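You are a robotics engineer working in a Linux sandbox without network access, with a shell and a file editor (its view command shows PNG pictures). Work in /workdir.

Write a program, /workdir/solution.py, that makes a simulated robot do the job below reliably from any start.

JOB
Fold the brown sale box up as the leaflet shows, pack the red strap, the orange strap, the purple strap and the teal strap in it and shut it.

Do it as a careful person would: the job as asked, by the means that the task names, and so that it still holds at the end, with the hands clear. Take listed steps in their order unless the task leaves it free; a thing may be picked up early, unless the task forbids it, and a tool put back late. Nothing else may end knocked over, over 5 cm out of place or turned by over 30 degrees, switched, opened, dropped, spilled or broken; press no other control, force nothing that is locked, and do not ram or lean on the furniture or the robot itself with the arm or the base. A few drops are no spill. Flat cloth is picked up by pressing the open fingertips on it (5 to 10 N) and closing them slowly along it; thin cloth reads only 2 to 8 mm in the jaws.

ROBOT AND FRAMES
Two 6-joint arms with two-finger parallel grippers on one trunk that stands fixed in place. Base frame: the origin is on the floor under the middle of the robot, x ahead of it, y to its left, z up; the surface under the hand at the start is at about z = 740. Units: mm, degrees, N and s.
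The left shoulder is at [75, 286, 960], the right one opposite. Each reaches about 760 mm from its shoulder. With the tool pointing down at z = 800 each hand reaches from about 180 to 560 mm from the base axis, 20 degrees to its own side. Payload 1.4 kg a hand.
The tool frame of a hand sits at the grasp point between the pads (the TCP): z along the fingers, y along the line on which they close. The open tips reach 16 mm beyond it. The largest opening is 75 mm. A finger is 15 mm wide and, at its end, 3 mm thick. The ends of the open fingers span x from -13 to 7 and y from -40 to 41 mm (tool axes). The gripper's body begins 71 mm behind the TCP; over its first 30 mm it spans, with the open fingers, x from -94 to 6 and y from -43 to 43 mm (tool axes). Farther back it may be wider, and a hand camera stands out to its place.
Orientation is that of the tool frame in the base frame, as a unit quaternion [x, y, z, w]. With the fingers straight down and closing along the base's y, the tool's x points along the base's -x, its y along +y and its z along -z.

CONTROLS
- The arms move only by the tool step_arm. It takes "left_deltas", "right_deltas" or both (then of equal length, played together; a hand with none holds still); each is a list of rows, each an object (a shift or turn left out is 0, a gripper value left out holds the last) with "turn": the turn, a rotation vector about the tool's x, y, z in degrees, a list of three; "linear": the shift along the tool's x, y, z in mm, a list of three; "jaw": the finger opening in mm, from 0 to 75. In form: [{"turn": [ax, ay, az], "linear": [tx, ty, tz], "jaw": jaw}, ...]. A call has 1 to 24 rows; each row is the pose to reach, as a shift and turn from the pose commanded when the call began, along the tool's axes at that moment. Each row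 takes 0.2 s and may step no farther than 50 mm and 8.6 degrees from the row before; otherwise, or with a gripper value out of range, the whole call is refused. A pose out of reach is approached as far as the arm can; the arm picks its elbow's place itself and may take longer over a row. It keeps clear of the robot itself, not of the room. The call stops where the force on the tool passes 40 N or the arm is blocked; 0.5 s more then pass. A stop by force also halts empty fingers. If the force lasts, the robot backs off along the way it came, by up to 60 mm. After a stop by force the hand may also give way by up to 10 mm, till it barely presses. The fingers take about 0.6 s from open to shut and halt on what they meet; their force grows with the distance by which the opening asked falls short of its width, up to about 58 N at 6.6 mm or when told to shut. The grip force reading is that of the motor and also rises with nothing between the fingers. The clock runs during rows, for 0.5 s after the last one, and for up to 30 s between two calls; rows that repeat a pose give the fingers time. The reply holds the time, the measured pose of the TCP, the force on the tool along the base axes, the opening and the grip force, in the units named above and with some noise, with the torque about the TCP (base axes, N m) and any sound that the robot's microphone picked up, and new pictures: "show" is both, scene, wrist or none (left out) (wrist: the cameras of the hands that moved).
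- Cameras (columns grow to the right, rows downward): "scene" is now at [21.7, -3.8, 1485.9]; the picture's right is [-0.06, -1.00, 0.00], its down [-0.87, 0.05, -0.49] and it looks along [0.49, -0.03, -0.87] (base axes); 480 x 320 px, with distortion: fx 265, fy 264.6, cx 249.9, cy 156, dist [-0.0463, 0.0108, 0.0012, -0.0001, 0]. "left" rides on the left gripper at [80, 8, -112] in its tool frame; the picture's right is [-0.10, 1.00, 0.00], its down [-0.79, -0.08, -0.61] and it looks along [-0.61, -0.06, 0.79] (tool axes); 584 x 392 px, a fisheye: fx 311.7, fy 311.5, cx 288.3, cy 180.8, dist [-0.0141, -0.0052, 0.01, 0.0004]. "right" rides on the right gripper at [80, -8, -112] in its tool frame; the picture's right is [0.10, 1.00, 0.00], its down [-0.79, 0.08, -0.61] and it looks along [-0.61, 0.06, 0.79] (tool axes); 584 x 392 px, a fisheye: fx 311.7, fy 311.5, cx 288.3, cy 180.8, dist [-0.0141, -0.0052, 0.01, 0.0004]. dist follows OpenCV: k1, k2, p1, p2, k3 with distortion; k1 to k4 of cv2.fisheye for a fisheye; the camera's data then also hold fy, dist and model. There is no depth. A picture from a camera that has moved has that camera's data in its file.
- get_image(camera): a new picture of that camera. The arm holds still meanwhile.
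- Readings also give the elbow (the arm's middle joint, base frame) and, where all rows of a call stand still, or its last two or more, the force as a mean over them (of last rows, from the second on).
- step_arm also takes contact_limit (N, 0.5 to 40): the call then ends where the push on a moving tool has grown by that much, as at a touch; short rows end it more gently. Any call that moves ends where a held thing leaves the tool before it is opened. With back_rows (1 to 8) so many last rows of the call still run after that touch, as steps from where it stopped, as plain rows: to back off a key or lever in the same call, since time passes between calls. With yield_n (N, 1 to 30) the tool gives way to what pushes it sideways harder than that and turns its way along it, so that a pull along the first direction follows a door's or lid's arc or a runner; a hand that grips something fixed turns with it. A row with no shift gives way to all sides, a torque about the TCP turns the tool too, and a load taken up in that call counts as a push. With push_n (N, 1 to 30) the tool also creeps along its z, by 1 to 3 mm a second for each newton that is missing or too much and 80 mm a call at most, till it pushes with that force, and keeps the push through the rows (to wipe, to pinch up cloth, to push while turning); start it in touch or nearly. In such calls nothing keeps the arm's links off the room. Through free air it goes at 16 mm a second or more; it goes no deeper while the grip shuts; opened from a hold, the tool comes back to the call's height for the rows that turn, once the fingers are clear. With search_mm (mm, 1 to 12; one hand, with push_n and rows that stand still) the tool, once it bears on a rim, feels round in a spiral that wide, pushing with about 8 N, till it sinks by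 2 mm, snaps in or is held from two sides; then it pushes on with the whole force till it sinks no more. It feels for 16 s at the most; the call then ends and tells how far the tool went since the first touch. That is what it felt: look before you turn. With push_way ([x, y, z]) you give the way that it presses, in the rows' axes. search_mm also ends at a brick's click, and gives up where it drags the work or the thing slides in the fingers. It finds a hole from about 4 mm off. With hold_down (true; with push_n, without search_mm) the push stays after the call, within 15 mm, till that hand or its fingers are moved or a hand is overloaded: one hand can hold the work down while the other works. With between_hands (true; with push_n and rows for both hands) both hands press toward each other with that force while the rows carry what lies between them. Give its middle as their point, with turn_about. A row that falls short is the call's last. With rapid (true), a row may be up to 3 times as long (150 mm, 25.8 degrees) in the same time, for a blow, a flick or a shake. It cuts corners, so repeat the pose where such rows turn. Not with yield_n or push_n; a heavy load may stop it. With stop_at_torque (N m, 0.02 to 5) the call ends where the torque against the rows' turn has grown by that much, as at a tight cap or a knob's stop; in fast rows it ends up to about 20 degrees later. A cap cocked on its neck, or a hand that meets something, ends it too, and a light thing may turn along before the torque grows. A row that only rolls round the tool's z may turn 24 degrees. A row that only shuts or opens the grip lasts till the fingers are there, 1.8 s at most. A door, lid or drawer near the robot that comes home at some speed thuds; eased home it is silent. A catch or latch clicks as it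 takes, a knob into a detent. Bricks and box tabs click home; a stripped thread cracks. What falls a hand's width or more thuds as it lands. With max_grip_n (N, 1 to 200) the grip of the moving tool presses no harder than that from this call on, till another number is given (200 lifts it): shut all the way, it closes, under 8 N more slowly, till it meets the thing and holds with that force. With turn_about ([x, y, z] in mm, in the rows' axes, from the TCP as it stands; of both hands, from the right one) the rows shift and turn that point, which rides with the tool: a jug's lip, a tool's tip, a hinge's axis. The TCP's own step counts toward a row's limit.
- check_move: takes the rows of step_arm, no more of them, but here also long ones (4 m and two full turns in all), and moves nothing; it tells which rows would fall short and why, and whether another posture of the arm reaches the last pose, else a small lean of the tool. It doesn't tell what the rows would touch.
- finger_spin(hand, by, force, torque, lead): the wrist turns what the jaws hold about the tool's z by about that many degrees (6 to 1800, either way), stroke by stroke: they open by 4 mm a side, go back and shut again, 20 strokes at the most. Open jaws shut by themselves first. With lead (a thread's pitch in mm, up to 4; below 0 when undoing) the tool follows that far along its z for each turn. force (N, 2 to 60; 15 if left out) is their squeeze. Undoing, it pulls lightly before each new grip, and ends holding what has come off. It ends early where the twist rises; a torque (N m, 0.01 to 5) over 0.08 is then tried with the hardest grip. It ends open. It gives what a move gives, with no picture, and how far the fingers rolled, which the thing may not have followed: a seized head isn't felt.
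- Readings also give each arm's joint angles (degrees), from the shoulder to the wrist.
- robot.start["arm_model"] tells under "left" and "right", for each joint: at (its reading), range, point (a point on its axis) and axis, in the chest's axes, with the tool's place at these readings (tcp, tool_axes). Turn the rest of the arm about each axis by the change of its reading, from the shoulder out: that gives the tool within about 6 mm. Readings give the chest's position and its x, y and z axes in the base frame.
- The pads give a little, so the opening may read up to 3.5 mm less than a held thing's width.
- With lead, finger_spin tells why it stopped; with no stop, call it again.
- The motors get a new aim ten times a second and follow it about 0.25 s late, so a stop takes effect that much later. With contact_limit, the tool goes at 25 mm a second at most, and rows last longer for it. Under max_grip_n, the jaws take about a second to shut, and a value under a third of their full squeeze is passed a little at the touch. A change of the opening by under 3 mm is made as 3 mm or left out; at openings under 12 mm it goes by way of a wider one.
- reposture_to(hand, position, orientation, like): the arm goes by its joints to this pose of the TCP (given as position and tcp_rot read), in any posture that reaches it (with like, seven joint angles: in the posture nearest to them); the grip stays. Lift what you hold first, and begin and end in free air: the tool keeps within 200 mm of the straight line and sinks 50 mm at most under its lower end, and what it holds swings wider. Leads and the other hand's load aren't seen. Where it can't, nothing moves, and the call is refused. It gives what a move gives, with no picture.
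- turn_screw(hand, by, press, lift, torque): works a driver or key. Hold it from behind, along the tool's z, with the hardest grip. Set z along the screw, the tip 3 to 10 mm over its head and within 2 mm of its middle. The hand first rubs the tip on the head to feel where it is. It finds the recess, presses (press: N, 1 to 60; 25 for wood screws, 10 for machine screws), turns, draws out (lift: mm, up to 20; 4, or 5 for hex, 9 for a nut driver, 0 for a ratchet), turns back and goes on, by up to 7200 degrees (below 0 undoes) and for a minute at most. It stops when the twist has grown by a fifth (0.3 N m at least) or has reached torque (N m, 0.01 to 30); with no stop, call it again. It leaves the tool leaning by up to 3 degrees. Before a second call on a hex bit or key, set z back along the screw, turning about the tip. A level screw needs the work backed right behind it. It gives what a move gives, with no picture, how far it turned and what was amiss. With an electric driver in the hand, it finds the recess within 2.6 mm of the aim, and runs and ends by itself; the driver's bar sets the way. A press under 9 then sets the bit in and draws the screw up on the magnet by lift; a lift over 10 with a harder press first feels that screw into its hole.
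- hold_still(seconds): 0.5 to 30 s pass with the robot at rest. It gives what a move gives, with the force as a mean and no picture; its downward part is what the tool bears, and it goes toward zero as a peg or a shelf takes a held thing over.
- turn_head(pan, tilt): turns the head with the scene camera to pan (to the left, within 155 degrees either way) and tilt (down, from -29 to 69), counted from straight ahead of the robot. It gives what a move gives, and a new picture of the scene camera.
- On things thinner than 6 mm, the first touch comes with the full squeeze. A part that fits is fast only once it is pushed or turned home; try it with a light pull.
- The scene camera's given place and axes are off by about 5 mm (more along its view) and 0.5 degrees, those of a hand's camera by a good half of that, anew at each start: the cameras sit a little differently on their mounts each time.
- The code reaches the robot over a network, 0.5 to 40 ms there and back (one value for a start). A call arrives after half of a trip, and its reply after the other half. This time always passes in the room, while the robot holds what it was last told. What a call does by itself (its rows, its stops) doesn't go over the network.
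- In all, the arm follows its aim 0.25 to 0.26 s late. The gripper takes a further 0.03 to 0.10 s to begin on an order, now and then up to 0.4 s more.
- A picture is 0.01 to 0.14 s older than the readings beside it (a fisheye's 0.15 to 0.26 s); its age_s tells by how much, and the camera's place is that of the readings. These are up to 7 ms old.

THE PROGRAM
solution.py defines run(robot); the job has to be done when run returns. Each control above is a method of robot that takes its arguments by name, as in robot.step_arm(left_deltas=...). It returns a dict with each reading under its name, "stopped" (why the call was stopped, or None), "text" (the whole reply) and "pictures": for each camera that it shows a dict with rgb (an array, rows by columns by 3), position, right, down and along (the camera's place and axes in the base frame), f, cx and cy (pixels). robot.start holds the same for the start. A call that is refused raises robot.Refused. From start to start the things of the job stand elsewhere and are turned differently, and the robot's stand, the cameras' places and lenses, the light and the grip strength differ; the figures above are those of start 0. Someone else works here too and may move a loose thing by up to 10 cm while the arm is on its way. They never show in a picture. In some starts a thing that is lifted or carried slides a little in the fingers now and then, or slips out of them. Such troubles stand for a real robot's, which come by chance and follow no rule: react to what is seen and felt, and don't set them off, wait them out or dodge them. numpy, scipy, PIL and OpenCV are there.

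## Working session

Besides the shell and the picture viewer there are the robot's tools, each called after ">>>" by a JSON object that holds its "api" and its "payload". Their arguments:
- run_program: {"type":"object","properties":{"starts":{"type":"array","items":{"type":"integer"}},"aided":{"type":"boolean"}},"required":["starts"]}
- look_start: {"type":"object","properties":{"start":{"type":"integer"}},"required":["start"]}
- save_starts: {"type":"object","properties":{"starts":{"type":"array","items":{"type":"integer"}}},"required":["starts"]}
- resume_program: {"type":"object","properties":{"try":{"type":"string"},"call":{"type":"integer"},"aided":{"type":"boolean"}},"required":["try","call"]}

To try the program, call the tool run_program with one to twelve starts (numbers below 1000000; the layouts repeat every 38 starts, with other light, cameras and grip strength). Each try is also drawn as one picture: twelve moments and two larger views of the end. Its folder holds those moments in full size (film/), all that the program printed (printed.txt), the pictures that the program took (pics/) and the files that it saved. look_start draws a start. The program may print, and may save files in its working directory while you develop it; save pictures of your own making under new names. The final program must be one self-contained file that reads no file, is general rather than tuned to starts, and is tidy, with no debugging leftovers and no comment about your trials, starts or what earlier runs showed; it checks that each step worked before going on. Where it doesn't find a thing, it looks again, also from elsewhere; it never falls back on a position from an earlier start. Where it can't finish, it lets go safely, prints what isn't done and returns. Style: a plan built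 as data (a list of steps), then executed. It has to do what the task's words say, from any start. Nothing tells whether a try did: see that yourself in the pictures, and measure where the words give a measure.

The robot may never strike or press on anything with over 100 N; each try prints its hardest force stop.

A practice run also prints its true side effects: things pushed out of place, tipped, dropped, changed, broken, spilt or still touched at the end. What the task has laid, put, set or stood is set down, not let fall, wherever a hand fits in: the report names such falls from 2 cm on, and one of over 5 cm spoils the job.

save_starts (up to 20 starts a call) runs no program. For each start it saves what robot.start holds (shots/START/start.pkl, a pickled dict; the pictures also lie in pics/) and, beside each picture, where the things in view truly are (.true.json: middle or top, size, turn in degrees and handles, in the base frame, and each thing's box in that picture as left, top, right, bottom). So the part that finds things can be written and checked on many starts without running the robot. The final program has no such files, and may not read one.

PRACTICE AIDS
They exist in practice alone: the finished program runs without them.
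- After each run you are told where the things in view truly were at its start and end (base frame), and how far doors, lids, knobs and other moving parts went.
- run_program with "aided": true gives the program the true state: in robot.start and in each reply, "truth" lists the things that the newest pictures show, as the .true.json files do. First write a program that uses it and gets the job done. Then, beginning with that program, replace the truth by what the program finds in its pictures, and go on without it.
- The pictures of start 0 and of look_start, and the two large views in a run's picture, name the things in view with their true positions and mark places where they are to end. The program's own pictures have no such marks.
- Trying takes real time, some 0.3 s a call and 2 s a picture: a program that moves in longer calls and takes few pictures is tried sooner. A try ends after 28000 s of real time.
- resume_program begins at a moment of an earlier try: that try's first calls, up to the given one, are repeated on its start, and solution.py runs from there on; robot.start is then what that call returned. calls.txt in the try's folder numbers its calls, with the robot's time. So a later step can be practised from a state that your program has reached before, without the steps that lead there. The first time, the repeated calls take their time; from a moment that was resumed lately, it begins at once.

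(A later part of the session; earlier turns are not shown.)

```bash
cd /workdir && cat src/h_ops.py
```

```text
def find_everything(job):
    """Finds the box, the table's edge and the straps, and has each hand learn its errors by the box."""
    world = job.world
    job.robot.turn_head(pan=0, tilt=60)
    job.edge, job.bare = world.bare_table(job.survey())
    job.work = vec(max(397, job.edge + 85), -90 * world.mirror, 0)
    for colour in STRAPS:
        job.strap(colour)
    for hand, side in ((job.left, 1), (job.right, -1)):
        centre = (apply(inv(TABLE) @ world.box(), (0, 75 + 110 * side * world.mirror, 0)) + (360, 110 * side, 0)) / 2
        views = []
        for shift, R in (((-30, 20 * side, 140), tool(0)), ((-20, -20 * side, 100), tool(-80 * side, -60 * side, 15)),
                         ((0, 0, 100), tool(40 * side, -30 * side, 20))):
            job.alone(hand).travel(Aim(centre + shift, R, 75), TABLE)
            views.append(hand.view())
        world.calibrate_mount(views)
        if sum(world.update(view) for view in views) < 2:
            raise Trouble(f'the {hand.name} hand does not see the box where the head saw it')


def strap_aim(spot, body, tilt, jaw, up=0, speed=200):
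    """The fingers round a strap that lies at this spot, or so much above it."""
    R = tool(body, body, tilt)
    return Aim(spot + (12 + up) * Z + 6 * R[:, 2] + (lowest_corner(R) - 1) * R[:, 0], R, jaw, speed=speed)


def strap_path(spot, body, tilt):
    return [strap_aim(spot, body, tilt, 75, up) for up in (65, 0)]


def pick(job, hand, colour, tilt):
    """Takes a strap by its rim, with the tool leaning outward by tilt."""
    for _ in range(4):
        spot = job.strap(colour)
        body = hand.outward(spot, TABLE)
        job.alone(hand).travel(strap_aim(spot, body, tilt, 75, 65), TABLE)
        view = hand.view()
        job.world.age(hand.name, hand.q)
        seen, _ = job.world.find_strap(view, colour), job.straps.pop(colour)
        if seen is None:
            continue
        job.straps[colour] = seen
        if np.linalg.norm(seen - spot) < 25:
            break
    else:
        raise Trouble(f'the {colour} strap is not where it was')
    hand.go(strap_aim(seen, body, tilt, 75, 24), within=TABLE)
    hand.settle(2)
    del job.straps[colour]
    hand.go(strap_aim(seen, body, tilt, 75, speed=60), strap_aim(seen, body, tilt, 0), within=TABLE, rest=7, max_grip_n=20)
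    hand.go(strap_aim(seen, body, tilt, 0, 15, speed=80), within=TABLE, rest=1)
    hand.carries = (colour, tilt, seen)
    check_grip(hand)


def check_grip(hand):
    if not 1.5 * STRAP_RADIUS < hand.width < 2.3 * STRAP_RADIUS:
        colour, hand.carries = hand.carries[0], None
        raise Trouble(f'the {colour} strap is not in the fingers')


def carry(hand, spot, body, within=None):
    hand.travel(strap_aim(spot, body, hand.carries[1], 0, 62), within)
    check_grip(hand)


def set_down(hand, spot, body, within=None):
    """Lowers the strap that the hand carries onto the spot, and lets go of it there."""
    tilt = hand.carries[1]
    hand.go(strap_aim(spot, body, tilt, 0, 28, speed=120), within=within)
    hand.settle(2)
    check_grip(hand)
    hand.go(strap_aim(spot, body, tilt, 0, speed=60), within=within, rest=2)
    hand.carries, jaw = None, hand.width + 11
    hand.go(strap_aim(spot, body, tilt, jaw), within=within)
    hand.go(strap_aim(spot, body, tilt, jaw, 20, speed=80), strap_aim(spot, body, tilt, jaw, 65), within=within)


def clearance(job, points):
    """How far points on the table are from all that the blank sweeps on its way to the work place,
    and from where the fingers need room there."""
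    world, least = job.world, np.inf
    blank = [((-SIDE_EDGE, -INNER), (SIDE_EDGE, 290)), ((-SIDE, -INNER_EDGE), (SIDE, FLAP_EDGE))]
    for part in np.linspace(0, 1, 9):
        local = apply(inv(world.box(world.x[:3] + part * (job.work - world.x[:3]))) @ TABLE, points)[..., :2]
        for low, high in blank + [((-25, -260), (45, -INNER_EDGE))] * int(part):
            least = np.minimum(least, np.linalg.norm(local - np.clip(local, low, high), axis=-1))
    return least


def free_spot(job, hand, colour):
    """Bare table near a strap, within easy reach and clear of the work and of the other straps."""
    distance = lambda spot: np.linalg.norm(GRID[..., :2] - spot[:2], axis=2)
    others = np.min([distance(job.strap(other)) for other in STRAPS if other != colour], 0)
    own = job.strap(colour)
    bare = np.maximum(job.bare, np.where(distance(own) < 100, np.minimum(job.bare + 90, 45), 0))
    cost = distance(own) + 20 * sum(np.maximum(0, short) for short in (
        60 - clearance(job, GRID), 90 - others, 50 - bare, job.edge + 60 - GRID[..., 0], np.abs(GRID[..., 1]) - 400,
        np.abs(distance(hand.chain.points[0]) - 370) - 120))
    return GRID[np.unravel_index(cost.argmin(), cost.shape)]


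def make_room(job):
    """Moves aside each strap that lies in the way of the folding, or too far off to be packed from there."""
    for colour in STRAPS:
        for _ in range(2):
            put_back(job)
            spot = job.strap(colour)
            hand = job.nearest(spot)
            path = lambda spot, tilt: strap_path(spot, hand.outward(spot, TABLE), tilt)
            if clearance(job, spot) > STRAP_RADIUS + 15 and hand.room(path(spot, 16), TABLE) > 5:
                break
            target = free_spot(job, hand, colour)
            tilt = hand.choose((0, 8, 16, 24, 32, 39, 46), lambda t: path(spot, t) + path(target, t), TABLE)
            pick(job, hand, colour, tilt)
            carry(hand, target, hand.outward(target, TABLE), TABLE)
            set_down(hand, target, hand.outward(target, TABLE), TABLE)
            seen = job.world.find_strap(hand.view(), colour)
            if seen is None:
                raise Trouble(f'the {colour} strap is not where it was put')
            job.straps[colour] = seen


def put_back(job):
    """Sets a strap that is still in a hand down where it was taken from."""
    for hand in job.hands:
        if hand.carries:
            spot = hand.carries[2]
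            carry(hand, spot, hand.outward(spot, TABLE), TABLE)
            set_down(hand, spot, hand.outward(spot, TABLE), TABLE)


def is_square(job, shift, turn):
    off = job.world.x[:3] - job.work
    return np.linalg.norm(off[:2]) < shift and abs(np.degrees(off[2])) < turn


def square_up(job):
    """Slides the box to where both arms reach all round it, with a fingertip of each hand pressed on it."""
    world = job.world
    for _ in range(4):
        if is_square(job, 10, 2.5):
            return
        on_table = lambda p, x=None: apply(inv(TABLE) @ world.box(x), p)
        on_lid = [(x, y, CARD) for y in (255, 225, 195) for x in (0, 40)]
        places = {job.hand(FRONT_END): (0, -30, CARD),
                  job.hand(LID_END): next((p for p in on_lid if on_table(p)[0] > job.edge + 35), on_lid[-1])}
        tools = {}
        for hand, place in places.items():
            ends = [on_table(place), on_table(place, job.work)]
            body = hand.outward(np.mean(ends, 0), TABLE)
            tools[hand] = hand.choose([tool(body, body, tilt) for tilt in (0, 8, 16, 24, 32, 40)],
                                      lambda R: [Aim(p + up * Z, R, 0) for p in ends for up in (0, 70)], TABLE)
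            hand.travel(Aim(ends[0] + 70 * Z, tools[hand], 0), TABLE)
            job.look(hand)
        steps = np.abs((job.work - world.x[:3]) * (1, 1, 200)).sum() / 12
        poses = np.linspace(world.x[:3], job.work, 3 + int(steps))
        paths = {hand: np.array([on_table(place, x) for x in poses]) for hand, place in places.items()}
        together = lambda aims, rest: play({hand: hand.rows(aims(paths[hand], tools[hand]), TABLE, rest) for hand in paths})
        together(lambda path, R: [Aim(path[0] + 8 * Z, R, 0, speed=100)], 3)
        together(lambda path, R: [Aim(path[0], R, 0, speed=30), Aim(path[0], R, 0, push=-10 * Z)], 2)
        together(lambda path, R: [Aim(b, R, 0, push=3.5 * unit(b - a) - 10 * Z) for a, b in zip(path, path[1:])], 3)
        together(lambda path, R: [Aim(path[-1], R, 0), Aim(path[-1] + 70 * Z, R, 0, speed=120)], 3)
        world.x[world.BOX] = job.work
        world.loosen(8, 2)
        for hand in places:
            job.look(hand)
    raise Trouble('the box does not slide into place')


class Bender:
    """Bends a panel up with one hand.  One fingertip pins the card down inside the crease, while the
    other takes the panel by its edge.  The tool rolls about the pin to raise that other finger."""
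    PRESS, ROLL = 23, 30

    def __init__(self, hand, name, along, body):
        _, crease, self.way, outline = PANELS[name]
        self.hand, self.upright = hand, tool(body)
        self.crease = vec(*crease, 0) + along * np.abs(np.cross(self.way, Z))
        self.length = ((np.array(outline) - crease) @ self.way[:2]).max()
        self.finger = -int(np.sign(self.upright[:, 1] @ self.way))
        self.stand(0)

    def stand(self, rest):
        """Puts the pin as far in as the open jaws span, with the panel resting at this angle."""
        self.inside = min(70.5 - self.length * cos(rest) - 2 * (rest > 20), 54)
        self.pin = self.crease - self.inside * self.way + CARD * Z

    def rolled(self, roll):
        return rot(np.cross(self.way, Z), roll) @ self.upright

    def above(self, height, roll=0, out=0, speed=200):
        return Aim(self.pin + height * Z + out * self.way, self.rolled(roll), 75, self.finger, speed=speed)

    def pinned(self, roll, jaw, share=1., **options):
        return Aim(self.pin, self.rolled(roll), jaw, self.finger, -share * self.PRESS * Z, **options)

    def pin_at(self):
        return self.hand.tip(self.pinned(0, self.hand.width))

    def span(self, roll, angle):
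        """The opening at which the outer finger holds the panel at this angle."""
        if angle < 90 + roll:
            return self.inside * cos(roll) + self.length * cos(angle - roll) + 1.4 * (sin(angle - roll) - sin(roll))
        return (self.inside * sin(angle) + 1.4 * (1 + cos(angle))) / sin(angle - roll)

    def come_down(self, rest):
        """Straddles the panel and presses the pin down; a flat panel needs the outer finger on the table."""
        self.stand(rest)
        hand, top, out = self.hand, self.length * sin(rest), 6 * (rest >= 55)
        roll = np.interp(rest, (5, 9, 20), (-4.3, -1, 0))
        hand.go(self.above(top + 9, roll, out, 80))
        hand.settle(1, 3)
        if out:
            hand.go(self.above(top - 15, roll, out, 80), rest=0)
        if rest > 8:
            hand.go(self.above(6, roll, 0, 80))
            hand.settle()
        hand.go(self.above(0, roll, 0, 30), *[self.pinned(roll, 75, share) for share in (.3, .55, .75, .9, 1)], rest=1)
        if abs(self.pin_at()[2] - CARD) > 7:
            raise Trouble('the fingertip does not bear on the card')
        return roll

    def pry(self, rest, most):
        """Lifts a low panel by the friction on its edge, and presses it on over once it stands steep
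        enough to slide on the finger.  Returns the angle that it should have reached."""
        hand, first, flat = self.hand, self.come_down(rest), rest < 8
        level, span = self.pin_at()[2], self.inside + self.length * cos(rest) - 2
        hand.go(self.pinned(first, self.length + 3 if flat else span - 6, span=span), max_grip_n=11)
        if rest < 30:
            self.inside, self.pin[:2] = hand.width + 1.5 - self.length * cos(rest), self.pin_at()[:2]
        angle = lambda roll: roll + asin(sin(rest) + (2 * flat + self.inside * sin(roll)) / self.length)
        last = max([roll for roll in range(self.ROLL + 1) if angle(roll) <= most], default=0)
        rolls = [roll for roll in (first + 2, 3, 6, 10, 15, 20, 25) if roll < last] + [last]
        spans = [min(hand.width, self.span(roll, angle(roll)) - 2) for roll in rolls]
        hand.go(*[self.pinned(roll, span - 5, span=span, speed=30 if roll < 11 else 50)
                  for roll, span in zip(rolls, spans)], rest=1)
        reached = angle(last)
        if reached - last > 68 and most > 120:
            self.pin[2] += np.clip(self.pin_at()[2] - level, -3, 0)
            reached = min(90 + last + asin((self.inside * cos(last) - 7) / self.length), most)
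            span = self.span(last, reached)
            spans = np.linspace(hand.width, span, max(2, int((hand.width - span) / 3.1) + 1))[1:]
            hand.go(*[self.pinned(last, span) for span in spans], rest=4, max_grip_n=30)
        hand.go(*[self.pinned(last, jaw) for jaw in np.linspace(hand.width + 4, 75, 4)], self.pinned(0, 75, .5),
                self.above(70, speed=120), rest=2)
        return reached

    def flatten(self, rest, most, force):
        """Sweeps a steep panel over with the outer fingertip on its face, and presses it down with that tip."""
        hand, radius = self.hand, min(self.inside - 14, .72 * self.length)
        self.come_down(rest)
        on_face = lambda a: self.crease + self.way * (radius * cos(a) + 1.4 * sin(a)) + Z * (
            1.4 + radius * sin(a) - 1.4 * cos(a))
        reaches = [on_face(angle) - self.pin for angle in (100, 112, 124, 136, 146, 154)]
        path = [(asin(v[2] / np.linalg.norm(v)), np.linalg.norm(v)) for v in reaches]
        path = [*np.linspace((0, 75), path[0], 6)[1:-1], *path]
        hand.go(*[self.pinned(roll, jaw, .9, speed=70) for roll, jaw in path], rest=2, max_grip_n=25)
        roll, jaw = path[-1]
        outer = lambda angle, roll, jaw, **options: Aim(on_face(angle), self.rolled(roll), jaw, -self.finger, **options)
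        hand.go(*[outer(angle, roll, jaw, push=-push * Z)
                  for angle, roll, push in np.linspace((154, roll, 16), (most, 3, force), 6)[1:]], rest=8, max_grip_n=60)
        hand.go(outer(142, 3, jaw, speed=60), outer(120, 3, (jaw + 75) / 2, speed=100), outer(95, 3, 75, speed=100),
                outer(65, 3, 75, speed=100), Aim(on_face(65) + 40 * Z, self.rolled(3), 75, -self.finger, speed=120),
                self.above(70), rest=2)
        return most


def bend(job, end, name, along, body, wanted, most):
    """Bends a panel, by up to `most` degrees, till it rests at the wanted angle or more."""
    hand, force = job.alone(job.hand(end)), 15
    bender = Bender(hand, name, along, body)
    hand.travel(bender.above(70))
    for _ in range(10):
        job.look(hand)
        rest = job.angle(name)
        if rest >= wanted:
            return
        if not is_square(job, 35, 12):
            raise Trouble('the box has slid away')
        job.world.expect(name, rest + 20, 20)
        if rest < 55:
            job.world.expect(name, max(rest, .55 * bender.pry(rest, most)), 15)
        else:
            bender.stand(rest)
            bender.flatten(rest, most, force)
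            job.world.expect(name, 85, 12)
            for ear in family(name)[1:]:
                job.world.expect(ear, -10, 8)
            force = min(force + 4, 27)
    raise Trouble(f'the {name} panel does not stay up')


def tuck_ear(job, side, end):
    """Turns an ear in: one finger swings it square, then the other takes it round against the side wall."""
    mark = '+' if side > 0 else '-'
    name, most = ('back ear' + mark, 170) if end == LID_END else ('front ear' + mark, 166)
    hand = job.hold('by the front' if end == LID_END else 'by the lid')
    lean = max(0, 42 / np.tan(np.radians(job.world.angles()['side' + mark])))

    def aim(R, out, along, z, jaw, finger, speed):
        tip = vec(side * (SIDE + out), end * (EAR + along), z) - (6.5 - lowest_corner(R)) * R[:, 0]
        return Aim(tip, R, jaw, finger * side * int(np.sign(R[0, 1])), speed=speed)

    def swing(R, a, z=10, speed=70):
        out = np.interp(a, (0, 30), (lean, 0)) - 44 * sin(a) + 1.4 * cos(a)
        return aim(R, out, 44 * cos(a) + 1.4 * sin(a), z, 65, 1, speed)

    def squeeze(R, a, z=28, speed=70, along=None):
        wall = np.interp(a, (135, 155), (lean, 1))
        out = wall - 46 * sin(a) + np.interp(a, (45, 90, 135), (5.5, 2, -1.4))
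        jaw = (wall + np.interp(a, (30, 80, 130, 150), (7, 16, 16, 1.5)) - out) / abs(R[0, 1])
        return aim(R, out, along or 46 * cos(a) + 1.4 * sin(a), z, jaw, -1, speed)

    R = hand.choose([tool(end * body, -end * 90, tilt) for tilt in (0, 10, 20, 30) for body in (85, 78, 71, 64)],
                    lambda R: [swing(R, -35, 70), swing(R, 95), squeeze(R, 20), squeeze(R, most), squeeze(R, 60, 70)])
    hand.travel(swing(R, -30, 70, 200))
    for _ in range(4):
        job.look(hand)
        rest = job.angle(name)
        if rest >= 76:
            return
        job.world.expect(name, 65, 35)
        if rest < 35:
            first = rest - 14 - .7 * (90 - abs(bearing(-R[:, 0]))) * (side * end < 0)
            hand.go(swing(R, first, 70, 200), rest=2)
            hand.go(swing(R, first, 10, 100), *[swing(R, a) for a in np.linspace(first, 98, 12)[1:]], rest=1)
            hand.go(swing(R, 65, 15, 100), swing(R, 35, 25, 100), aim(R, -20, 66, 28, 65, 1, 150), rest=0)
        else:
            hand.go(squeeze(R, 20, 70, 200, 66), rest=2)
        hand.go(squeeze(R, 20, 28, 150, 66), *[squeeze(R, a) for a in np.linspace(20, most, 16)], rest=4, max_grip_n=25)
        hand.go(*[squeeze(R, a) for a in (145, 130, 110, 85, 65)], squeeze(R, 65, 70, 150))
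        job.world.expect('side' + mark, 86, 4)
        for ear in family('side' + mark)[1:]:
            job.world.expect(ear, 80 if ear == name else job.world.angles()[ear], 20 if ear == name else 2)
    raise Trouble(f'the {name} does not stay in')


def true_up(job, side):
    """Nudges a side wall just past upright, so that its ears lie level under the front wall's top."""
    name = 'side+' if side > 0 else 'side-'
    hand, crease = job.hold('by the lid'), vec(side * SIDE, -30, 0)
    aim = lambda R, out, z, speed=200: Aim(crease + (side * (out + 4.4), 0, z), R, 0, speed=speed)
    R = hand.choose([tool(90, hand.outward(crease), tilt) for tilt in (0, 8, 16, 24, 32)],
                    lambda R: [aim(R, 16, 80), aim(R, -4, 40)])
    hand.travel(aim(R, 16, 80))
    hand.go(aim(R, 16, 40, 100), aim(R, -4, 40, 40), rest=2)
    hand.go(aim(R, 10, 40, 40), aim(R, 10, 80, 150))
    job.world.expect(name, 88, 5)
    job.look(hand)
    if job.world.angles()[name] < 80:
        raise Trouble(f'the {name} panel leans outward')


def roll_front(job):
    """Raises the front wall, rolls its top and the inner wall over the ears, and presses the tabs home."""
    world, hand = job.world, job.hold('from behind')
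    aim = lambda y, z, tilt, jaw=0, speed=70, push=(0, 0, 0): Aim((0, y, z), tool(0, 90, tilt), jaw, 1, push, speed=speed)

    def on_inner(top, inner, down, tilt, force):
        """A fingertip on the inner wall, so far down it, and the other behind the front wall."""
        _, y, z = apply(placed(dict(front=91, top=top, inner=inner))['inner'], (0, -INNER - down, 0))
        jaw = (y + FRONT + np.interp(top + inner, (90, 115), (6, 0))) / cos(tilt)
        return aim(y, z, tilt, jaw, 40, force * (Y * cos(top + inner) - Z * sin(top + inner)))

    hand.travel(aim(-212, 50, 40, speed=200))
    job.look(hand)
    hand.go(aim(-208, 8, 45))
    hand.settle()
    for name, angle in dict(front=50, top=45, inner=50).items():
        world.expect(name, angle, 25)
    radius = lambda a: np.interp(a, (0, 30, 85), (90, 82, 78))
    hand.go(aim(-200, 3, 45), aim(-180, 3, 45),
            *[aim(-FRONT - radius(a) * cos(a), 1.4 + radius(max(a, 30)) * sin(a), np.interp(a, (30, 105), (45, 25)))
              for a in (8, 15, 25, 40, 55, 70, 85, 97)], rest=1)
    for stretch in (((22, 20, 24, 25, 2), (35, 20, 24, 25, 3), (50, 20, 25, 22, 3), (65, 20, 26, 18, 3)),
                    ((80, 20, 28, 15, 3), (88, 25, 32, 10, 3)), ((90, 35, 36, 5, 3), (90, 45, 39, 2, 3)),
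                    ((90, 55, 40, 0, 3), (90, 62, 40, 0, 3))):
        hand.go(*[on_inner(*at) for at in stretch], rest=2, max_grip_n=25)
    clicks, wall = hand.clicks, lambda z, jaw=0, **options: Aim((0, -83, z), tool(0), jaw, **options)
    for squeeze in (45, 50, 58, 58):
        hand.go(Aim((0, -88.1, 15), tool(0), 0, -1), rest=10, max_grip_n=squeeze)
        for ease in (15, 7):
            hand.go(wall(15), rest=5, max_grip_n=ease)
        hand.go(wall(8, push=-10 * Z, speed=15))
        if hand.clicks > clicks:
            break
    hand.go(wall(9, 30), max_grip_n=25)
    hand.go(wall(75, 30), wall(75), rest=5)
    if hand.clicks == clicks:
        raise Trouble('the tabs of the inner wall did not click home')
    hand.settle()
    hand.go(wall(53, speed=40), wall(53, push=-22 * Z))
    hand.go(wall(53), wall(90, speed=100), wall(90, 75), rest=4)
    for name in ('top', 'inner', 'side+', 'side-', 'front ear+', 'front ear-'):
        world.expect(name, 90, 1.5)
    world.expect('front', 85, 15)
    job.look(hand)
    if job.angle('front') < 82:
        raise Trouble('the front wall has sprung back')


def behind_lid(angle, x=0, up=135, out=0, body=0, roll=0, jaw=0, push=(0, 0, 0), speed=100):
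    """A fingertip on the outside of the lid, which has swung by this angle: first with the back wall,
    then on its own."""
    T = placed(dict(back=min(angle, 90), lid=max(angle - 90, 0)))['lid']
    R = rot(-X, np.interp(angle, (35, 90, 170), (62, 48, 45))) @ rot(-Y, roll) @ tool(body)
    return Aim(apply(T, (x, LID + up, -out)), R, jaw, -1 if body > -45 else 1, push, speed=speed)


def get_under_lid(job, hand):
    low = job.angle('back') - 8
    hand.travel(Aim((0, 330, 110), behind_lid(0).R, 0))
    hand.go(Aim((0, 320, min(behind_lid(low).tip[2], 110)), behind_lid(0).R, 0, speed=100), rest=1)
    return np.linspace(low, 85, 6)


def raise_back(job):
    """Lifts the lid off the table by a wing, then pushes the back wall upright from behind."""
    world, hand = job.world, job.hold('by the base')

    def at_wing(angle, jaw, up=0, wide=0, speed=100):
        R = tool(-90, 90, np.interp(angle, (0, 68), (-15, 10)))
        return Aim(apply(placed(dict(back=angle))['lid'], (.5 - WING - wide / 2, 240, 24)) + (12 - up) * R[:, 2],
                   R, jaw + wide, speed=speed)

    wide = (WING_EDGE - WING) * cos(world.angles()['wing-'])
    if job.angle('back') < 10:
        hand.travel(at_wing(0, 30, 60, wide, 200))
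        job.look(hand)
        hand.go(at_wing(0, 30, 0, wide))
        hand.go(at_wing(0, 0, speed=30), rest=7, max_grip_n=15)
        for _ in range(3):
            if hand.width > 7:
                hand.wait(5)
        world.expect('back', 17, 8)
        world.expect('wing-', 55, 8)
        hand.go(*[at_wing(angle, 0) for angle in np.linspace(0, 68, 7)[1:]], rest=8)
        hand.go(*[at_wing(angle, 0) for angle in (55, 41, 28)], at_wing(28, 30, 0, wide, 50))
        hand.go(at_wing(28, 30, 70, wide))
        job.look(hand)
        if job.angle('back') < 10:
            raise Trouble('the lid has not come off the table')
    angles = get_under_lid(job, hand)
    world.expect('back', 38, 12)
    hand.go(*[behind_lid(angle) for angle in (*angles, 100)], rest=20)
    hand.go(*[behind_lid(angle) for angle in (80, 60, 40, 28)], Aim((0, 330, 110), behind_lid(0).R, 0))
    job.survey()
    if job.angle('back') < 25:
        raise Trouble('the back wall has not been up')


def pack(job, colour):
    """Lays a strap flat in a free corner of the box."""
    world = job.world
    hand = next((hand for hand in job.hands if hand.carries), None) or job.nearest(job.strap(colour))
    end = LID_END if hand is job.hand(LID_END) else FRONT_END
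    corners = [vec(30 * side, 30 * row * end, CARD) for row in (1, -1) for side in (1, -1)]
    corner = next(c for c in corners if all(np.linalg.norm(c - taken) > 1 for taken in job.packed.values()))
    body = -45 * end
    if not hand.carries:
        spot = apply(inv(world.box()) @ TABLE, job.strap(colour))
        pick(job, hand, colour, hand.choose((0, 8, 16, 24, 30), lambda tilt: strap_path(
            spot, hand.outward(spot), tilt) + strap_path(corner, body, tilt)))
    carry(hand, corner, body)
    job.look(hand)
    set_down(hand, corner, body)
    seen = world.find_strap(job.look(hand), colour)
    if seen is None or np.linalg.norm(apply(inv(world.box()) @ TABLE, seen) - corner) > 18:
        raise Trouble(f'the {colour} strap does not lie in its corner')
    job.packed[colour] = corner


def shut(job):
    """Swings the lid down.  The hand's second finger tucks the springy wing in, which then holds the
    lid shut, and the flap slides in along the fingers that hold the rim."""
    world, hand = job.world, job.hold('by the rim')
    across = lambda angle, x, roll=30, **options: behind_lid(angle, x, 120, body=-90, roll=roll, jaw=50, **options)
    angles = get_under_lid(job, hand)
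    world.expect('back', 65, 15)
    world.expect('lid', 50, 25)
    hand.go(*[behind_lid(angle) for angle in angles], behind_lid(90, -20, 130, body=-40),
            behind_lid(95, -40, 125, body=-90), across(105, -60, 10), across(115, -60))
    hand.go(across(115, -45, push=2 * X, speed=50), across(115, -33, push=3 * X, speed=50))
    for stretch in ([across(angle, -33, push=3 * X) for angle in (125, 135, 143, 152)],
                    [across(152, -40), across(152, -40, -5), across(152, 20, -5), across(152, 20, 0), across(162, 20, 0)],
                    [across(168, 20, 0)], [across(173, 20, 0)]):
        hand.go(*stretch)
        if np.linalg.norm(hand.force) > 16:
            raise Trouble('the lid jams')
    rim = HOLDS['by the rim'][2]
    hand.other.go(Aim((0, -88, 58), rim, 75, speed=50), Aim((0, -130, 75), rim, 75), rest=0)
    hand.go(across(177, 20, 0), across(181, 20, 0), across(181, 20, 0, push=-8 * Z), rest=20)
    hand.go(across(181, 20, 0), across(181, 20, 0, out=10, speed=30), across(181, 20, 0, out=40), rest=0)
    world.expect('back', 90, 2)
    world.expect('lid', 88, 8)
    world.expect('wing-', 88, 2)
    job.survey()
    if job.angle('lid') < 85:
        raise Trouble('the lid has sprung open')
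```

```bash
cd /workdir && cat src/i_plan.py src/x_dev.py src/mk.sh; cat mk.sh 2>/dev/null; ls; ls src
```

```text
Step = namedtuple('Step', 'text action arguments', defaults=[()])

PLAN = [
    Step('find the box and the straps', find_everything),
    Step('move the straps out of the way', make_room),
    Step('slide the blank within reach', square_up),
    Step('fold the far side up', bend, (FRONT_END, 'side+', -30, 90, 84, 158)),
    Step('fold the near side up', bend, (FRONT_END, 'side-', -30, 90, 84, 158)),
    Step('lift the edge of the inner wall', bend, (FRONT_END, 'inner', -15, 0, 13, 62)),
    Step('turn the far back ear in', tuck_ear, (1, LID_END)),
    Step('turn the near back ear in', tuck_ear, (-1, LID_END)),
    Step('turn the far front ear in', tuck_ear, (1, FRONT_END)),
    Step('turn the near front ear in', tuck_ear, (-1, FRONT_END)),
    Step('set the near side upright', true_up, (-1,)),
    Step('set the far side upright', true_up, (1,)),
    Step('roll the front wall over the ears and lock it', roll_front),
    Step('crease the flap', bend, (LID_END, 'flap', 0, 0, 85, 168)),
    Step('crease the far wing', bend, (LID_END, 'wing+', 225, -90, 87, 168)),
    Step('crease the near wing', bend, (LID_END, 'wing-', 225, -90, 38, 92)),
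    Step('fold the back wall up', raise_back),
    *[Step(f'pack the {colour} strap', pack, (colour,)) for colour in STRAPS],
    Step('shut the lid', shut)]
TRIES = 4


def carry_out(job, step):
    """Does a step, which checks itself; after trouble the hands let go and the box is found anew."""
    for attempt in range(TRIES):
        try:
            if attempt:
                job.let_go()
                job.survey()
                if step.action not in (find_everything, make_room, square_up, raise_back, pack, shut) \
                        and not is_square(job, 25, 8):
                    make_room(job)
                    square_up(job)
            step.action(job, *step.arguments)
            return True
        except (Trouble, job.robot.Refused) as trouble:
            print(f'Trouble in "{step.text}": {trouble}')
    return False


def run(robot):
    job = Job(robot)
    done = next((k for k, step in enumerate(PLAN) if not carry_out(job, step)), len(PLAN))
    for finish in (put_back, Job.let_go):
        try:
            finish(job)
        except (Trouble, robot.Refused) as trouble:
            print(f'Trouble in letting go: {trouble}')
    print('Not done: ' + '; '.join(step.text for step in PLAN[done:]) if PLAN[done:] else 'The box is packed and shut.')

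import pickle,copy
np.set_printoptions(precision=1,suppress=True,linewidth=200)
TN={'left side':'side-','right side':'side+','left front ear':'front ear-','right front ear':'front ear+','left back ear':'back ear-','right back ear':'back ear+','front wall':'front','wall top':'top','inner wall':'inner','back wall':'back','lid':'lid','left lid wing':'wing-','right lid wing':'wing+','lid flap':'flap'}
SH=dict(zip(TN.values(),'S- S+ FE- FE+ BE- BE+ F T I B L W- W+ FL'.split()))
LOG=open('log.txt','w'); VERB=[0]
def note(*a): print(*a,file=LOG,flush=True)
class Spy:
    def __init__(s,robot):
        s.r=robot; s.start=robot.start; s.Refused=robot.Refused; s.raw={}; s.box=None; s.n=0; s.t=0; s.shown={}; s.things={}; s.mirror=1; s.see(robot.start)
    @property
    def ang(s): return {(k if s.mirror>0 else k.translate({43:45,45:43})):v for k,v in s.raw.items()}
    def see(s,r):
        s.t=r.get('time_s',s.t)
        for t in r.get('truth',[]):
            n=t['name'][15:]
            if t['name']=='brown sale box':
                s.box=t
                if s.n==0: s.mirror=1 if abs(t['yaw'])<90 else -1
            elif n in TN and 'now' in t: s.raw[TN[n]]=t['now']
            elif t['name'].endswith(' strap') and 'centre' in t: s.things[t['name'][:-6]]=t
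        for l in r.get('text','').split('\n'):
            if any(w in l for w in ('reach','heard')): note('   !!',l.replace('out of reach, approached as far as the arm can','OOR')[:130])
        if r.get('stopped'): note('   !! stop',s.n,r['stopped'][:75])
    def __getattr__(s,k):
        def f(**kw):
            s.n+=1; r=getattr(s.r,k)(**kw); s.see(r); s.last=r; return r
        return f
    def news(s):
        ch={k:v for k,v in s.ang.items() if abs(v-s.shown.get(k,0))>1.4}; s.shown.update(ch)
        return ' '.join('%s %.0f'%(SH[k],v) for k,v in ch.items())+(' tilt%d'%s.box['tilt'] if s.box and s.box['tilt'] else '')
    def truth(s):
        b=s.box; return vec(*b['centre'][:2],wrap(b['yaw']+(s.mirror<0)*180)) if b else np.zeros(3)
SPY=[None]; VIEWS=[]; OFF=[np.zeros(3)]
def boxerr(w): return w.x[:3]*(1,1,57.3)-SPY[0].truth()
_update=World.update
def update(w,view):
    S=SPY[0]; uns=w.unsure(); pre={k:copy.deepcopy(v) for k,v in w.__dict__.items() if k!='chain'}; shares=[]; fit=w.fit
    def spyfit(v,x): o=fit(v,x); shares.append(o[2]); return o
    w.fit=spyfit; ok=_update(w,view); del w.fit
    a=w.angles(); T=S.ang; e=boxerr(w)
    VIEWS.append(dict(pre=pre,view={k:(v if k!='data' else {**v,'rgb':None}) for k,v in view.__dict__.items() if k in('data','hand','q','jaw','on_tool','pose')},png=cv2.imencode('.jpg',np.asarray(view.data['rgb'])[...,::-1],[1,98,cv2.IMWRITE_JPEG_SAMPLING_FACTOR,cv2.IMWRITE_JPEG_SAMPLING_FACTOR_444])[1],own=np.packbits(view.own),ang=T,box=S.truth(),x=w.x.copy()))
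    bad=[k for k in a if k in T and abs(a[k]-T[k])>5 and k not in w.unsure() and k not in uns]
    note('  v%d %s %s%s box %s err %s'%(len(VIEWS)-1,(view.hand or 's')[0],'/'.join('%.2f'%x for x in shares),'' if ok else ' FAIL',w.x[:3]*(1,1,57.3),e),' '.join('%s %s(%.0f)'%(SH[k],'?' if k in w.unsure() else '%.0f'%a[k],T.get(k,-99)) for k in uns),'| off:'*bool(bad),' '.join('%s %.0f(%.0f)'%(SH[k],a[k],T[k]) for k in bad))
    if ok: OFF[0]=e
    S.news(); return ok
World.update=update
_find=World.find_strap
def find_strap(w,view,colour):
    p=_find(w,view,colour); t=SPY[0].things.get(colour); note('  strap',colour,(view.hand or 's')[0],p if p is None else p[:2],t and (t['centre'],t['tilt'])); return p
World.find_strap=find_strap
_go=Hand.go
def go_(h,*aims,**k):
    _go(h,*aims,**k); S=SPY[0]; w=h.world; nw=S.news(); d=OFF[0]-boxerr(w)
    if nw or VERB[0] or aims[-1].push.any():
        a=copy.copy(aims[-1]); a.point=a.point*(1,0,1)+Y*np.sign(a.point[1])*h.width/2; W=h.frame(k.get('within'))
        note('    %d %s d%s F%s w%.0f g%.0f %s%s'%(S.n,h.name[0],h.tip(a,k.get('within'))-a.tip,(W[:3,:3].T@h.force).round(0),h.width,S.last.get(h.name+'_grasp_force',0),'box%+.0f%+.0f%+.0f° '%tuple(d) if np.abs(d).max()>2 else '',nw))
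Hand.go=go_
def snapshot(job,k):
    S=job.robot
    st=dict(k=k,start={k:S.start[k] for k in ('arm_model','chest axes','chest position')},w={k:v for k,v in job.world.__dict__.items() if k!='chain'},spy={k:getattr(S,k) for k in ('n','raw','box','things','mirror')},off=OFF[0],
        job={k:v for k,v in job.__dict__.items() if k not in('robot','world','left','right','hands')})
    st['job']['bare']=None if job.bare is None else np.minimum(job.bare,255).astype(np.uint8)
    for h in job.hands: st[h.name]={k:v for k,v in h.__dict__.items() if k not in('robot','world','chain','other')}
    pickle.dump(st,open('s%02d.pkl'%k,'wb'))
def restore(robot):
    if STATE: robot.start.update({k:v for k,v in STATE['start'].items() if k not in robot.start})
    S=SPY[0]=Spy(robot)
    if STATE: rd=Hand.read; Hand.read=lambda h,r:h.__dict__.update(STATE[h.name])
    job=Job(S)
    if STATE:
        Hand.read=rd; S.__dict__.update(STATE['spy']); job.world.__dict__.update(STATE['w']); job.__dict__.update(STATE['job']); OFF[0]=STATE['off']
        if job.bare is not None: job.bare=job.bare.astype(float)
        for h in job.hands: h.__dict__.update(STATE[h.name])
    return job
_print=print
def print(*a,**k):
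    _print(*a,**k)
    if 'file' not in k: note(*a)
def steps(job,first,last):
    S=job.robot
    for k in range(first,min(last+1,len(PLAN))):
        snapshot(job,k); note('== %d %s | call %d t%.0f'%(k,PLAN[k].text,S.n,S.t))
        if not carry_out(job,PLAN[k]): print('FAILED',k,PLAN[k].text); return False
    snapshot(job,k+1); note('== %d | call %d t%.0f'%(k+1,S.n,S.t)); return True
def run(robot):
    job=restore(robot)
    try: go(job,STATE['k'] if STATE else 0)
    finally: pickle.dump((job.robot.start['arm_model'],job.robot.start['chest axes'],job.robot.start['chest position'],VIEWS),open('views.pkl','wb'))
#!/bin/bash
# mk.sh LAST_STEP [state.pkl] : dev build (e.py appended if EXP=1)
cd /workdir
cat src/[a-i]_*.py > lib.py
cat lib.py src/x_dev.py > solution.py
if [ -n "$2" ]; then python3 - "$2" >> solution.py <<'P'
import sys,base64,zlib,pickle
print("import base64,zlib\nSTATE=pickle.loads(zlib.decompress(base64.b64decode(%r)))"%base64.b64encode(zlib.compress(open(sys.argv[1],'rb').read())))
print('resume at call',pickle.load(open(sys.argv[1],'rb'))['spy']['n'],file=sys.stderr)
P
else echo "STATE=None" >> solution.py; fi
echo "TRIES=${TRIES:-4}; VERB[0]=${VERB:-0}" >> solution.py
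echo "def go(job,k): steps(job,k,$1)" >> solution.py
if [ -n "$EXP" ]; then cat e.py >> solution.py; fi
python3 -m py_compile solution.py; date
__pycache__
cam.py
e.py
ex.py
geo.py
kin.py
last.sh
lay.py
lib.py
lib0.py
lib1.py
mk.sh
mont.py
off.py
old
ov.py
pics
reach.py
rect.py
runs
shots
show.py
solution.py
src
start0
stiff.py
t1.py
t2.py
t3.py
t4.py
t5.py
t6.py
t7.py
t8.py
t9.py
tk.py
v
a_math.py
b_kin.py
c_model.py
d_view.py
e_world.py
f_hand.py
g_job.py
h_ops.py
i_plan.py
x_dev.pycat: src/mk.sh: No such file or directory
```

```bash
cd /workdir && TRIES=1 ./mk.sh 5
```

```text
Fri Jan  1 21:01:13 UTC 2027
```

>>> {"api": "run_program", "payload": {"starts": [1], "aided": true}}

```text
start 1: the program ran to its end; ended at 276 s after 145 calls; force stops 0; side effects: none; picture: runs/080_start1/film.png
truly, at the start (base frame, mm): brown sale box middle [390.0, -96.0, 741.0], turned 1.0 degrees; red strap middle [642.0, 340.0, 750.0], turned 92.0 degrees; brown sale box inside top [390.0, -94.0, 743.0], turned 1.0 degrees; orange strap middle [520.0, 357.0, 750.0], turned -107.0 degrees; purple strap middle [430.0, -369.0, 750.0], turned 40.0 degrees; teal strap middle [517.0, -411.0, 750.0], turned 61.0 degrees; brown sale box left lid wing middle [289.0, 122.0, 741.0], turned to 0.0 degrees (shut 90.0, open 0.0); brown sale box lid middle [385.0, 121.0, 741.0], turned to 0.0 degrees (shut 90.0, open 0.0); brown sale box left back ear middle [282.0, 12.0, 741.0], turned to 0.0 degrees (shut 90.0, open 0.0); brown sale box back wall middle [387.0, 15.0, 741.0], turned to -0.0 degrees (shut 90.0, open 0.0); brown sale box left front ear middle [287.0, -211.0, 741.0], turned to -0.0 degrees (shut 90.0, open 0.0); brown sale box front wall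 middle [393.0, -207.0, 741.0], turned to -0.0 degrees (shut 90.0, open 0.0); brown sale box wall top middle [394.0, -235.0, 741.0], turned to -0.0 degrees (shut 90.0, open 0.0); brown sale box inner wall middle [395.0, -263.0, 741.0], turned to 0.0 degrees (shut 90.0, open 0.0); brown sale box lid flap middle [382.0, 222.0, 741.0], turned to 0.0 degrees (shut 90.0, open 0.0); brown sale box left side middle [284.0, -99.0, 741.0], turned to -0.0 degrees (shut 90.0, open 0.0)
truly, at the end (base frame, mm): brown sale box middle [340.0, -87.0, 742.0], turned -5.0 degrees; red strap middle [529.0, 274.0, 750.0], turned 84.0 degrees; brown sale box inside top [341.0, -85.0, 743.0], turned -5.0 degrees; orange strap middle [520.0, 357.0, 750.0], turned -107.0 degrees; purple strap middle [525.0, -319.0, 750.0], turned 48.0 degrees; brown sale box right side middle [427.0, -94.0, 766.0], turned to 77.9 degrees (shut 90.0, open 0.0); brown sale box right front ear middle [418.0, -206.0, 765.0], turned to -0.1 degrees (shut 90.0, open 0.0); brown sale box right back ear middle [436.0, 16.0, 765.0], turned to -0.1 degrees (shut 90.0, open 0.0); brown sale box front wall middle [332.0, -198.0, 742.0], turned to 0.0 degrees (shut 90.0, open 0.0); brown sale box wall top middle [329.0, -226.0, 742.0], turned to -0.0 degrees (shut 90.0, open 0.0); brown sale box back wall middle [349.0, 24.0, 742.0], turned to -0.0 degrees (shut 90.0, open 0.0); brown sale box inner wall middle [327.0, -253.0, 742.0], turned to -0.0 degrees (shut 90.0, open 0.0); brown sale box left side middle [235.0, -79.0, 742.0], turned to 0.0 degrees (shut 90.0, open 0.0); leaflet middle [698.0, -51.0, 873.0], turned -91.0 degrees; brown sale box left front ear middle [226.0, -191.0, 742.0], turned to 0.0 degrees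 (shut 90.0, open 0.0); brown sale box right lid wing middle [454.0, 125.0, 742.0], turned to 0.0 degrees (shut 90.0, open 0.0)
truly, parts that move: brown sale box left lid wing turns from 90 (shut) to 0 (open) degrees: 0 at the start, 0 to 0 on the way, 0 at the end; brown sale box lid turns from 90 (shut) to 0 (open) degrees: 0 at the start, 0 to 0 on the way, 0 at the end; brown sale box left back ear turns from 90 (shut) to 0 (open) degrees: 0 at the start, 0 to 0.1 on the way, 0.1 at the end; brown sale box back wall turns from 90 (shut) to 0 (open) degrees: -0 at the start, -0 to 0.1 on the way, -0 at the end; brown sale box left front ear turns from 90 (shut) to 0 (open) degrees: -0 at the start, -0 to 0.1 on the way, 0 at the end; brown sale box front wall turns from 90 (shut) to 0 (open) degrees: -0 at the start, -0 to 0.3 on the way, 0 at the end; brown sale box wall top turns from 90 (shut) to 0 (open) degrees: -0 at the start, -0 to -0 on the way, -0 at the end; brown sale box inner wall turns from 90 (shut) to 0 (open) degrees: 0 at the start, 0 to 0 on the way, -0 at the end
Trouble in "fold the far side up": the box has slid away
FAILED 3 fold the far side up
```

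```bash
cd /workdir && cat runs/080_start1/log.txt
```

```text
== 0 find the box and the straps | call 0 t0
  v0 s 1.00 box [399.8 -95.2   1.8] err [9.8 0.8 0.8]   
  strap red s [653.4 344.5] ([642.0, 340.0, 750.0], 0)
  strap orange s [527.9 360. ] ([520.0, 357.0, 750.0], 0)
  strap purple s [ 441.9 -368.8] ([430.0, -369.0, 750.0], 0)
  strap teal s [ 530.6 -412.3] ([517.0, -411.0, 750.0], 0)
  v1 l 0.95 box [405.5 -99.6   1.7] err [15.5 -3.6  0.7]   
  v2 l 0.97 box [403.7 -96.7   1.6] err [13.7 -0.7  0.6]   
  v3 l 0.98 box [402.2 -95.1   1.7] err [12.2  0.9  0.7]   
  v4 r 0.92 box [401.7 -95.6   1.6] err [11.7  0.4  0.6]   
  v5 r 0.98 box [400.6 -96.3   1.5] err [10.6 -0.3  0.5]   
  v6 r 0.94 box [400.2 -97.3   1.5] err [10.2 -1.3  0.5]   
== 1 move the straps out of the way | call 23 t42
  strap red l [662.1 337.8] ([642.0, 340.0, 750.0], 0)
  strap red l [546.6 272.4] ([529.0, 274.0, 750.0], 0)
  strap purple r [ 440.2 -373.5] ([430.0, -369.0, 750.0], 0)
  strap purple r [ 536.  -321.2] ([525.0, -319.0, 750.0], 0)
== 2 slide the blank within reach | call 54 t100
== 3 fold the far side up | call 54 t100
  v7 r 0.98 box [399.7 -98.2   1.7] err [ 9.7 -2.2  0.7]   
    61 r d[-0.2  0.3  0.1] F[-8. -3. 25.] w74 g0 
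    62 r d[ 8.4  1.8 -1.3] F[-0. -0. 21.] w62 g12 
    63 r d[-5.9 -1.1 -2.4] F[ 1.  0. 22.] w54 g0 S+ 3
  v8 r 0.98/0.99 box [402.5 -99.4   1.6] err [10.5 -3.4 -0.4] S+ 7(3)  
    70 r d[-0.6  0.3 -3. ] F[-7. -2. 24.] w74 g0 
    71 r d[ 1.9  1.9 -2.2] F[ 2. -0. 20.] w66 g8 
    72 r d[-1.1 -1.3 -3.1] F[ 4. -0. 18.] w54 g0 S+ 16
  v9 r 0.95/0.98 box [400.7 -98.    1.3] err [10.7 -3.   0.3] S+ 20(16)  
    80 r d[-2.2  1.7 -2.4] F[ 2.  1. 26.] w75 g0 
    81 r d[-1.6  2.3 -1.9] F[-1. -1. 20.] w68 g14 
    82 r d[ 0.3 -1.6 -2.6] F[ 4. -1. 17.] w54 g4 box-3+1+0° S+ 53
    83 r d[ 5.  -3.7  0.7] F[ 2.  1. -2.] w75 g0 box-3+1+0° S+ 24
  v10 r 0.97/0.99 box [398.  -96.9   1.1] err [11.  -2.9  0.1] S+ 27(24)  
    90 r d[ 1.2  2.8 -2.2] F[-0.  0. 24.] w75 g0 
    91 r d[ 3.1  3.7 -1.8] F[ 2. -1. 21.] w64 g8 
    92 r d[ 1.7 -1.5 -2.6] F[ 4. -1. 18.] w49 g2 box-3+1+0° S+ 60
    93 r d[ 1.6 -4.3  1.1] F[ 2.  1. -1.] w75 g0 box-3+1+0° S+ 27
  v11 r 0.97/0.98 box [394.8 -95.6   0.9] err [10.8 -2.6 -0.1] S+ 30(27)  
    102 r d[-1.2  1.3 -2.3] F[-0. -0. 24.] w75 g0 
    103 r d[-0.9  2.1 -1.8] F[ 3.  0. 21.] w67 g9 
    104 r d[ 2.2 -1.1 -2.6] F[ 4. -1. 17.] w48 g4 box-4+2+0° S+ 68
    105 r d[ 3.2 -5.6  2.5] F[ 1. -1. -1.] w75 g0 box-4+2-1° S+ 32
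  v12 r 0.97/0.99 box [391.5 -94.3   0.3] err [11.5 -3.3  0.3] S+ 36(32)  
    114 r d[ 1.6  2.7 -2.3] F[ 2.  0. 25.] w75 g0 
    115 r d[ 2.8  3.9 -1.8] F[ 2.  1. 21.] w64 g10 
    116 r d[ 5.2  2.  -2.5] F[ 5.  1. 15.] w43 g3 S+ 79
    117 r d[ 2.4 -2.3  0.2] F[ 1.  0. -1.] w75 g0 S+ 38
  v13 r 0.97/0.99 box [390.5 -93.2   0.2] err [12.5 -3.2  0.2] S+ 42(38)  
    126 r d[-2.1  0.3 -2.6] F[-0. -0. 25.] w75 g0 
    127 r d[-0.4  1.4 -2.3] F[-2. -1. 22.] w62 g3 S+ 48
    128 r d[-1.7 -0.9 -3. ] F[ 2. -1. 17.] w24 g0 S+ 116
    129 r d[-1.6 -0.5 -2.7] F[ 2. -1. 18.] w21 g0 S+ 120
    130 r d[ 3.3 -3.1  2.8] F[ 0. -0. -2.] w75 g0 S+ 63
  v14 r 0.97/0.99 box [390.5 -93.   -0. ] err [12.5 -3.  -0. ] S+ 66(63)  
    138 r d[-1.7 -0.2 -2.3] F[ 1.  0. 25.] w75 g0 
    139 r d[ 2.  -1.2 -1. ] F[ 2.  0. 16.] w24 g6 FE+ -7 S+ 139 BE+ -7
   !! stop 140 stopped in row 9 (right hand): the held thing left the tool; the commanded 
    143 r d[  4.2   2.  -12.4] F[-0. -1. 12.] w23 g0 box-26+5-3° FE+ -0 S+ 88 BE+ -0
    144 r d[-0.6 -1.2 -1.3] F[-4. -3. -0.] w75 g0 box-38+3-5° S+ 78
  v15 r 0.02 FAIL box [390.5 -93.   -0. ] err [50.5 -6.   5. ] S+ ?(78) FE+ ?(-0) BE+ ?(-0)  
  v16 r 0.96/0.94 box [350.6 -90.4  -4.6] err [10.6 -3.4  0.4] S+ 78(78) FE+ -18(-0) BE+ -1(-0)  
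Trouble in "fold the far side up": the box has slid away
FAILED 3 fold the far side up
```

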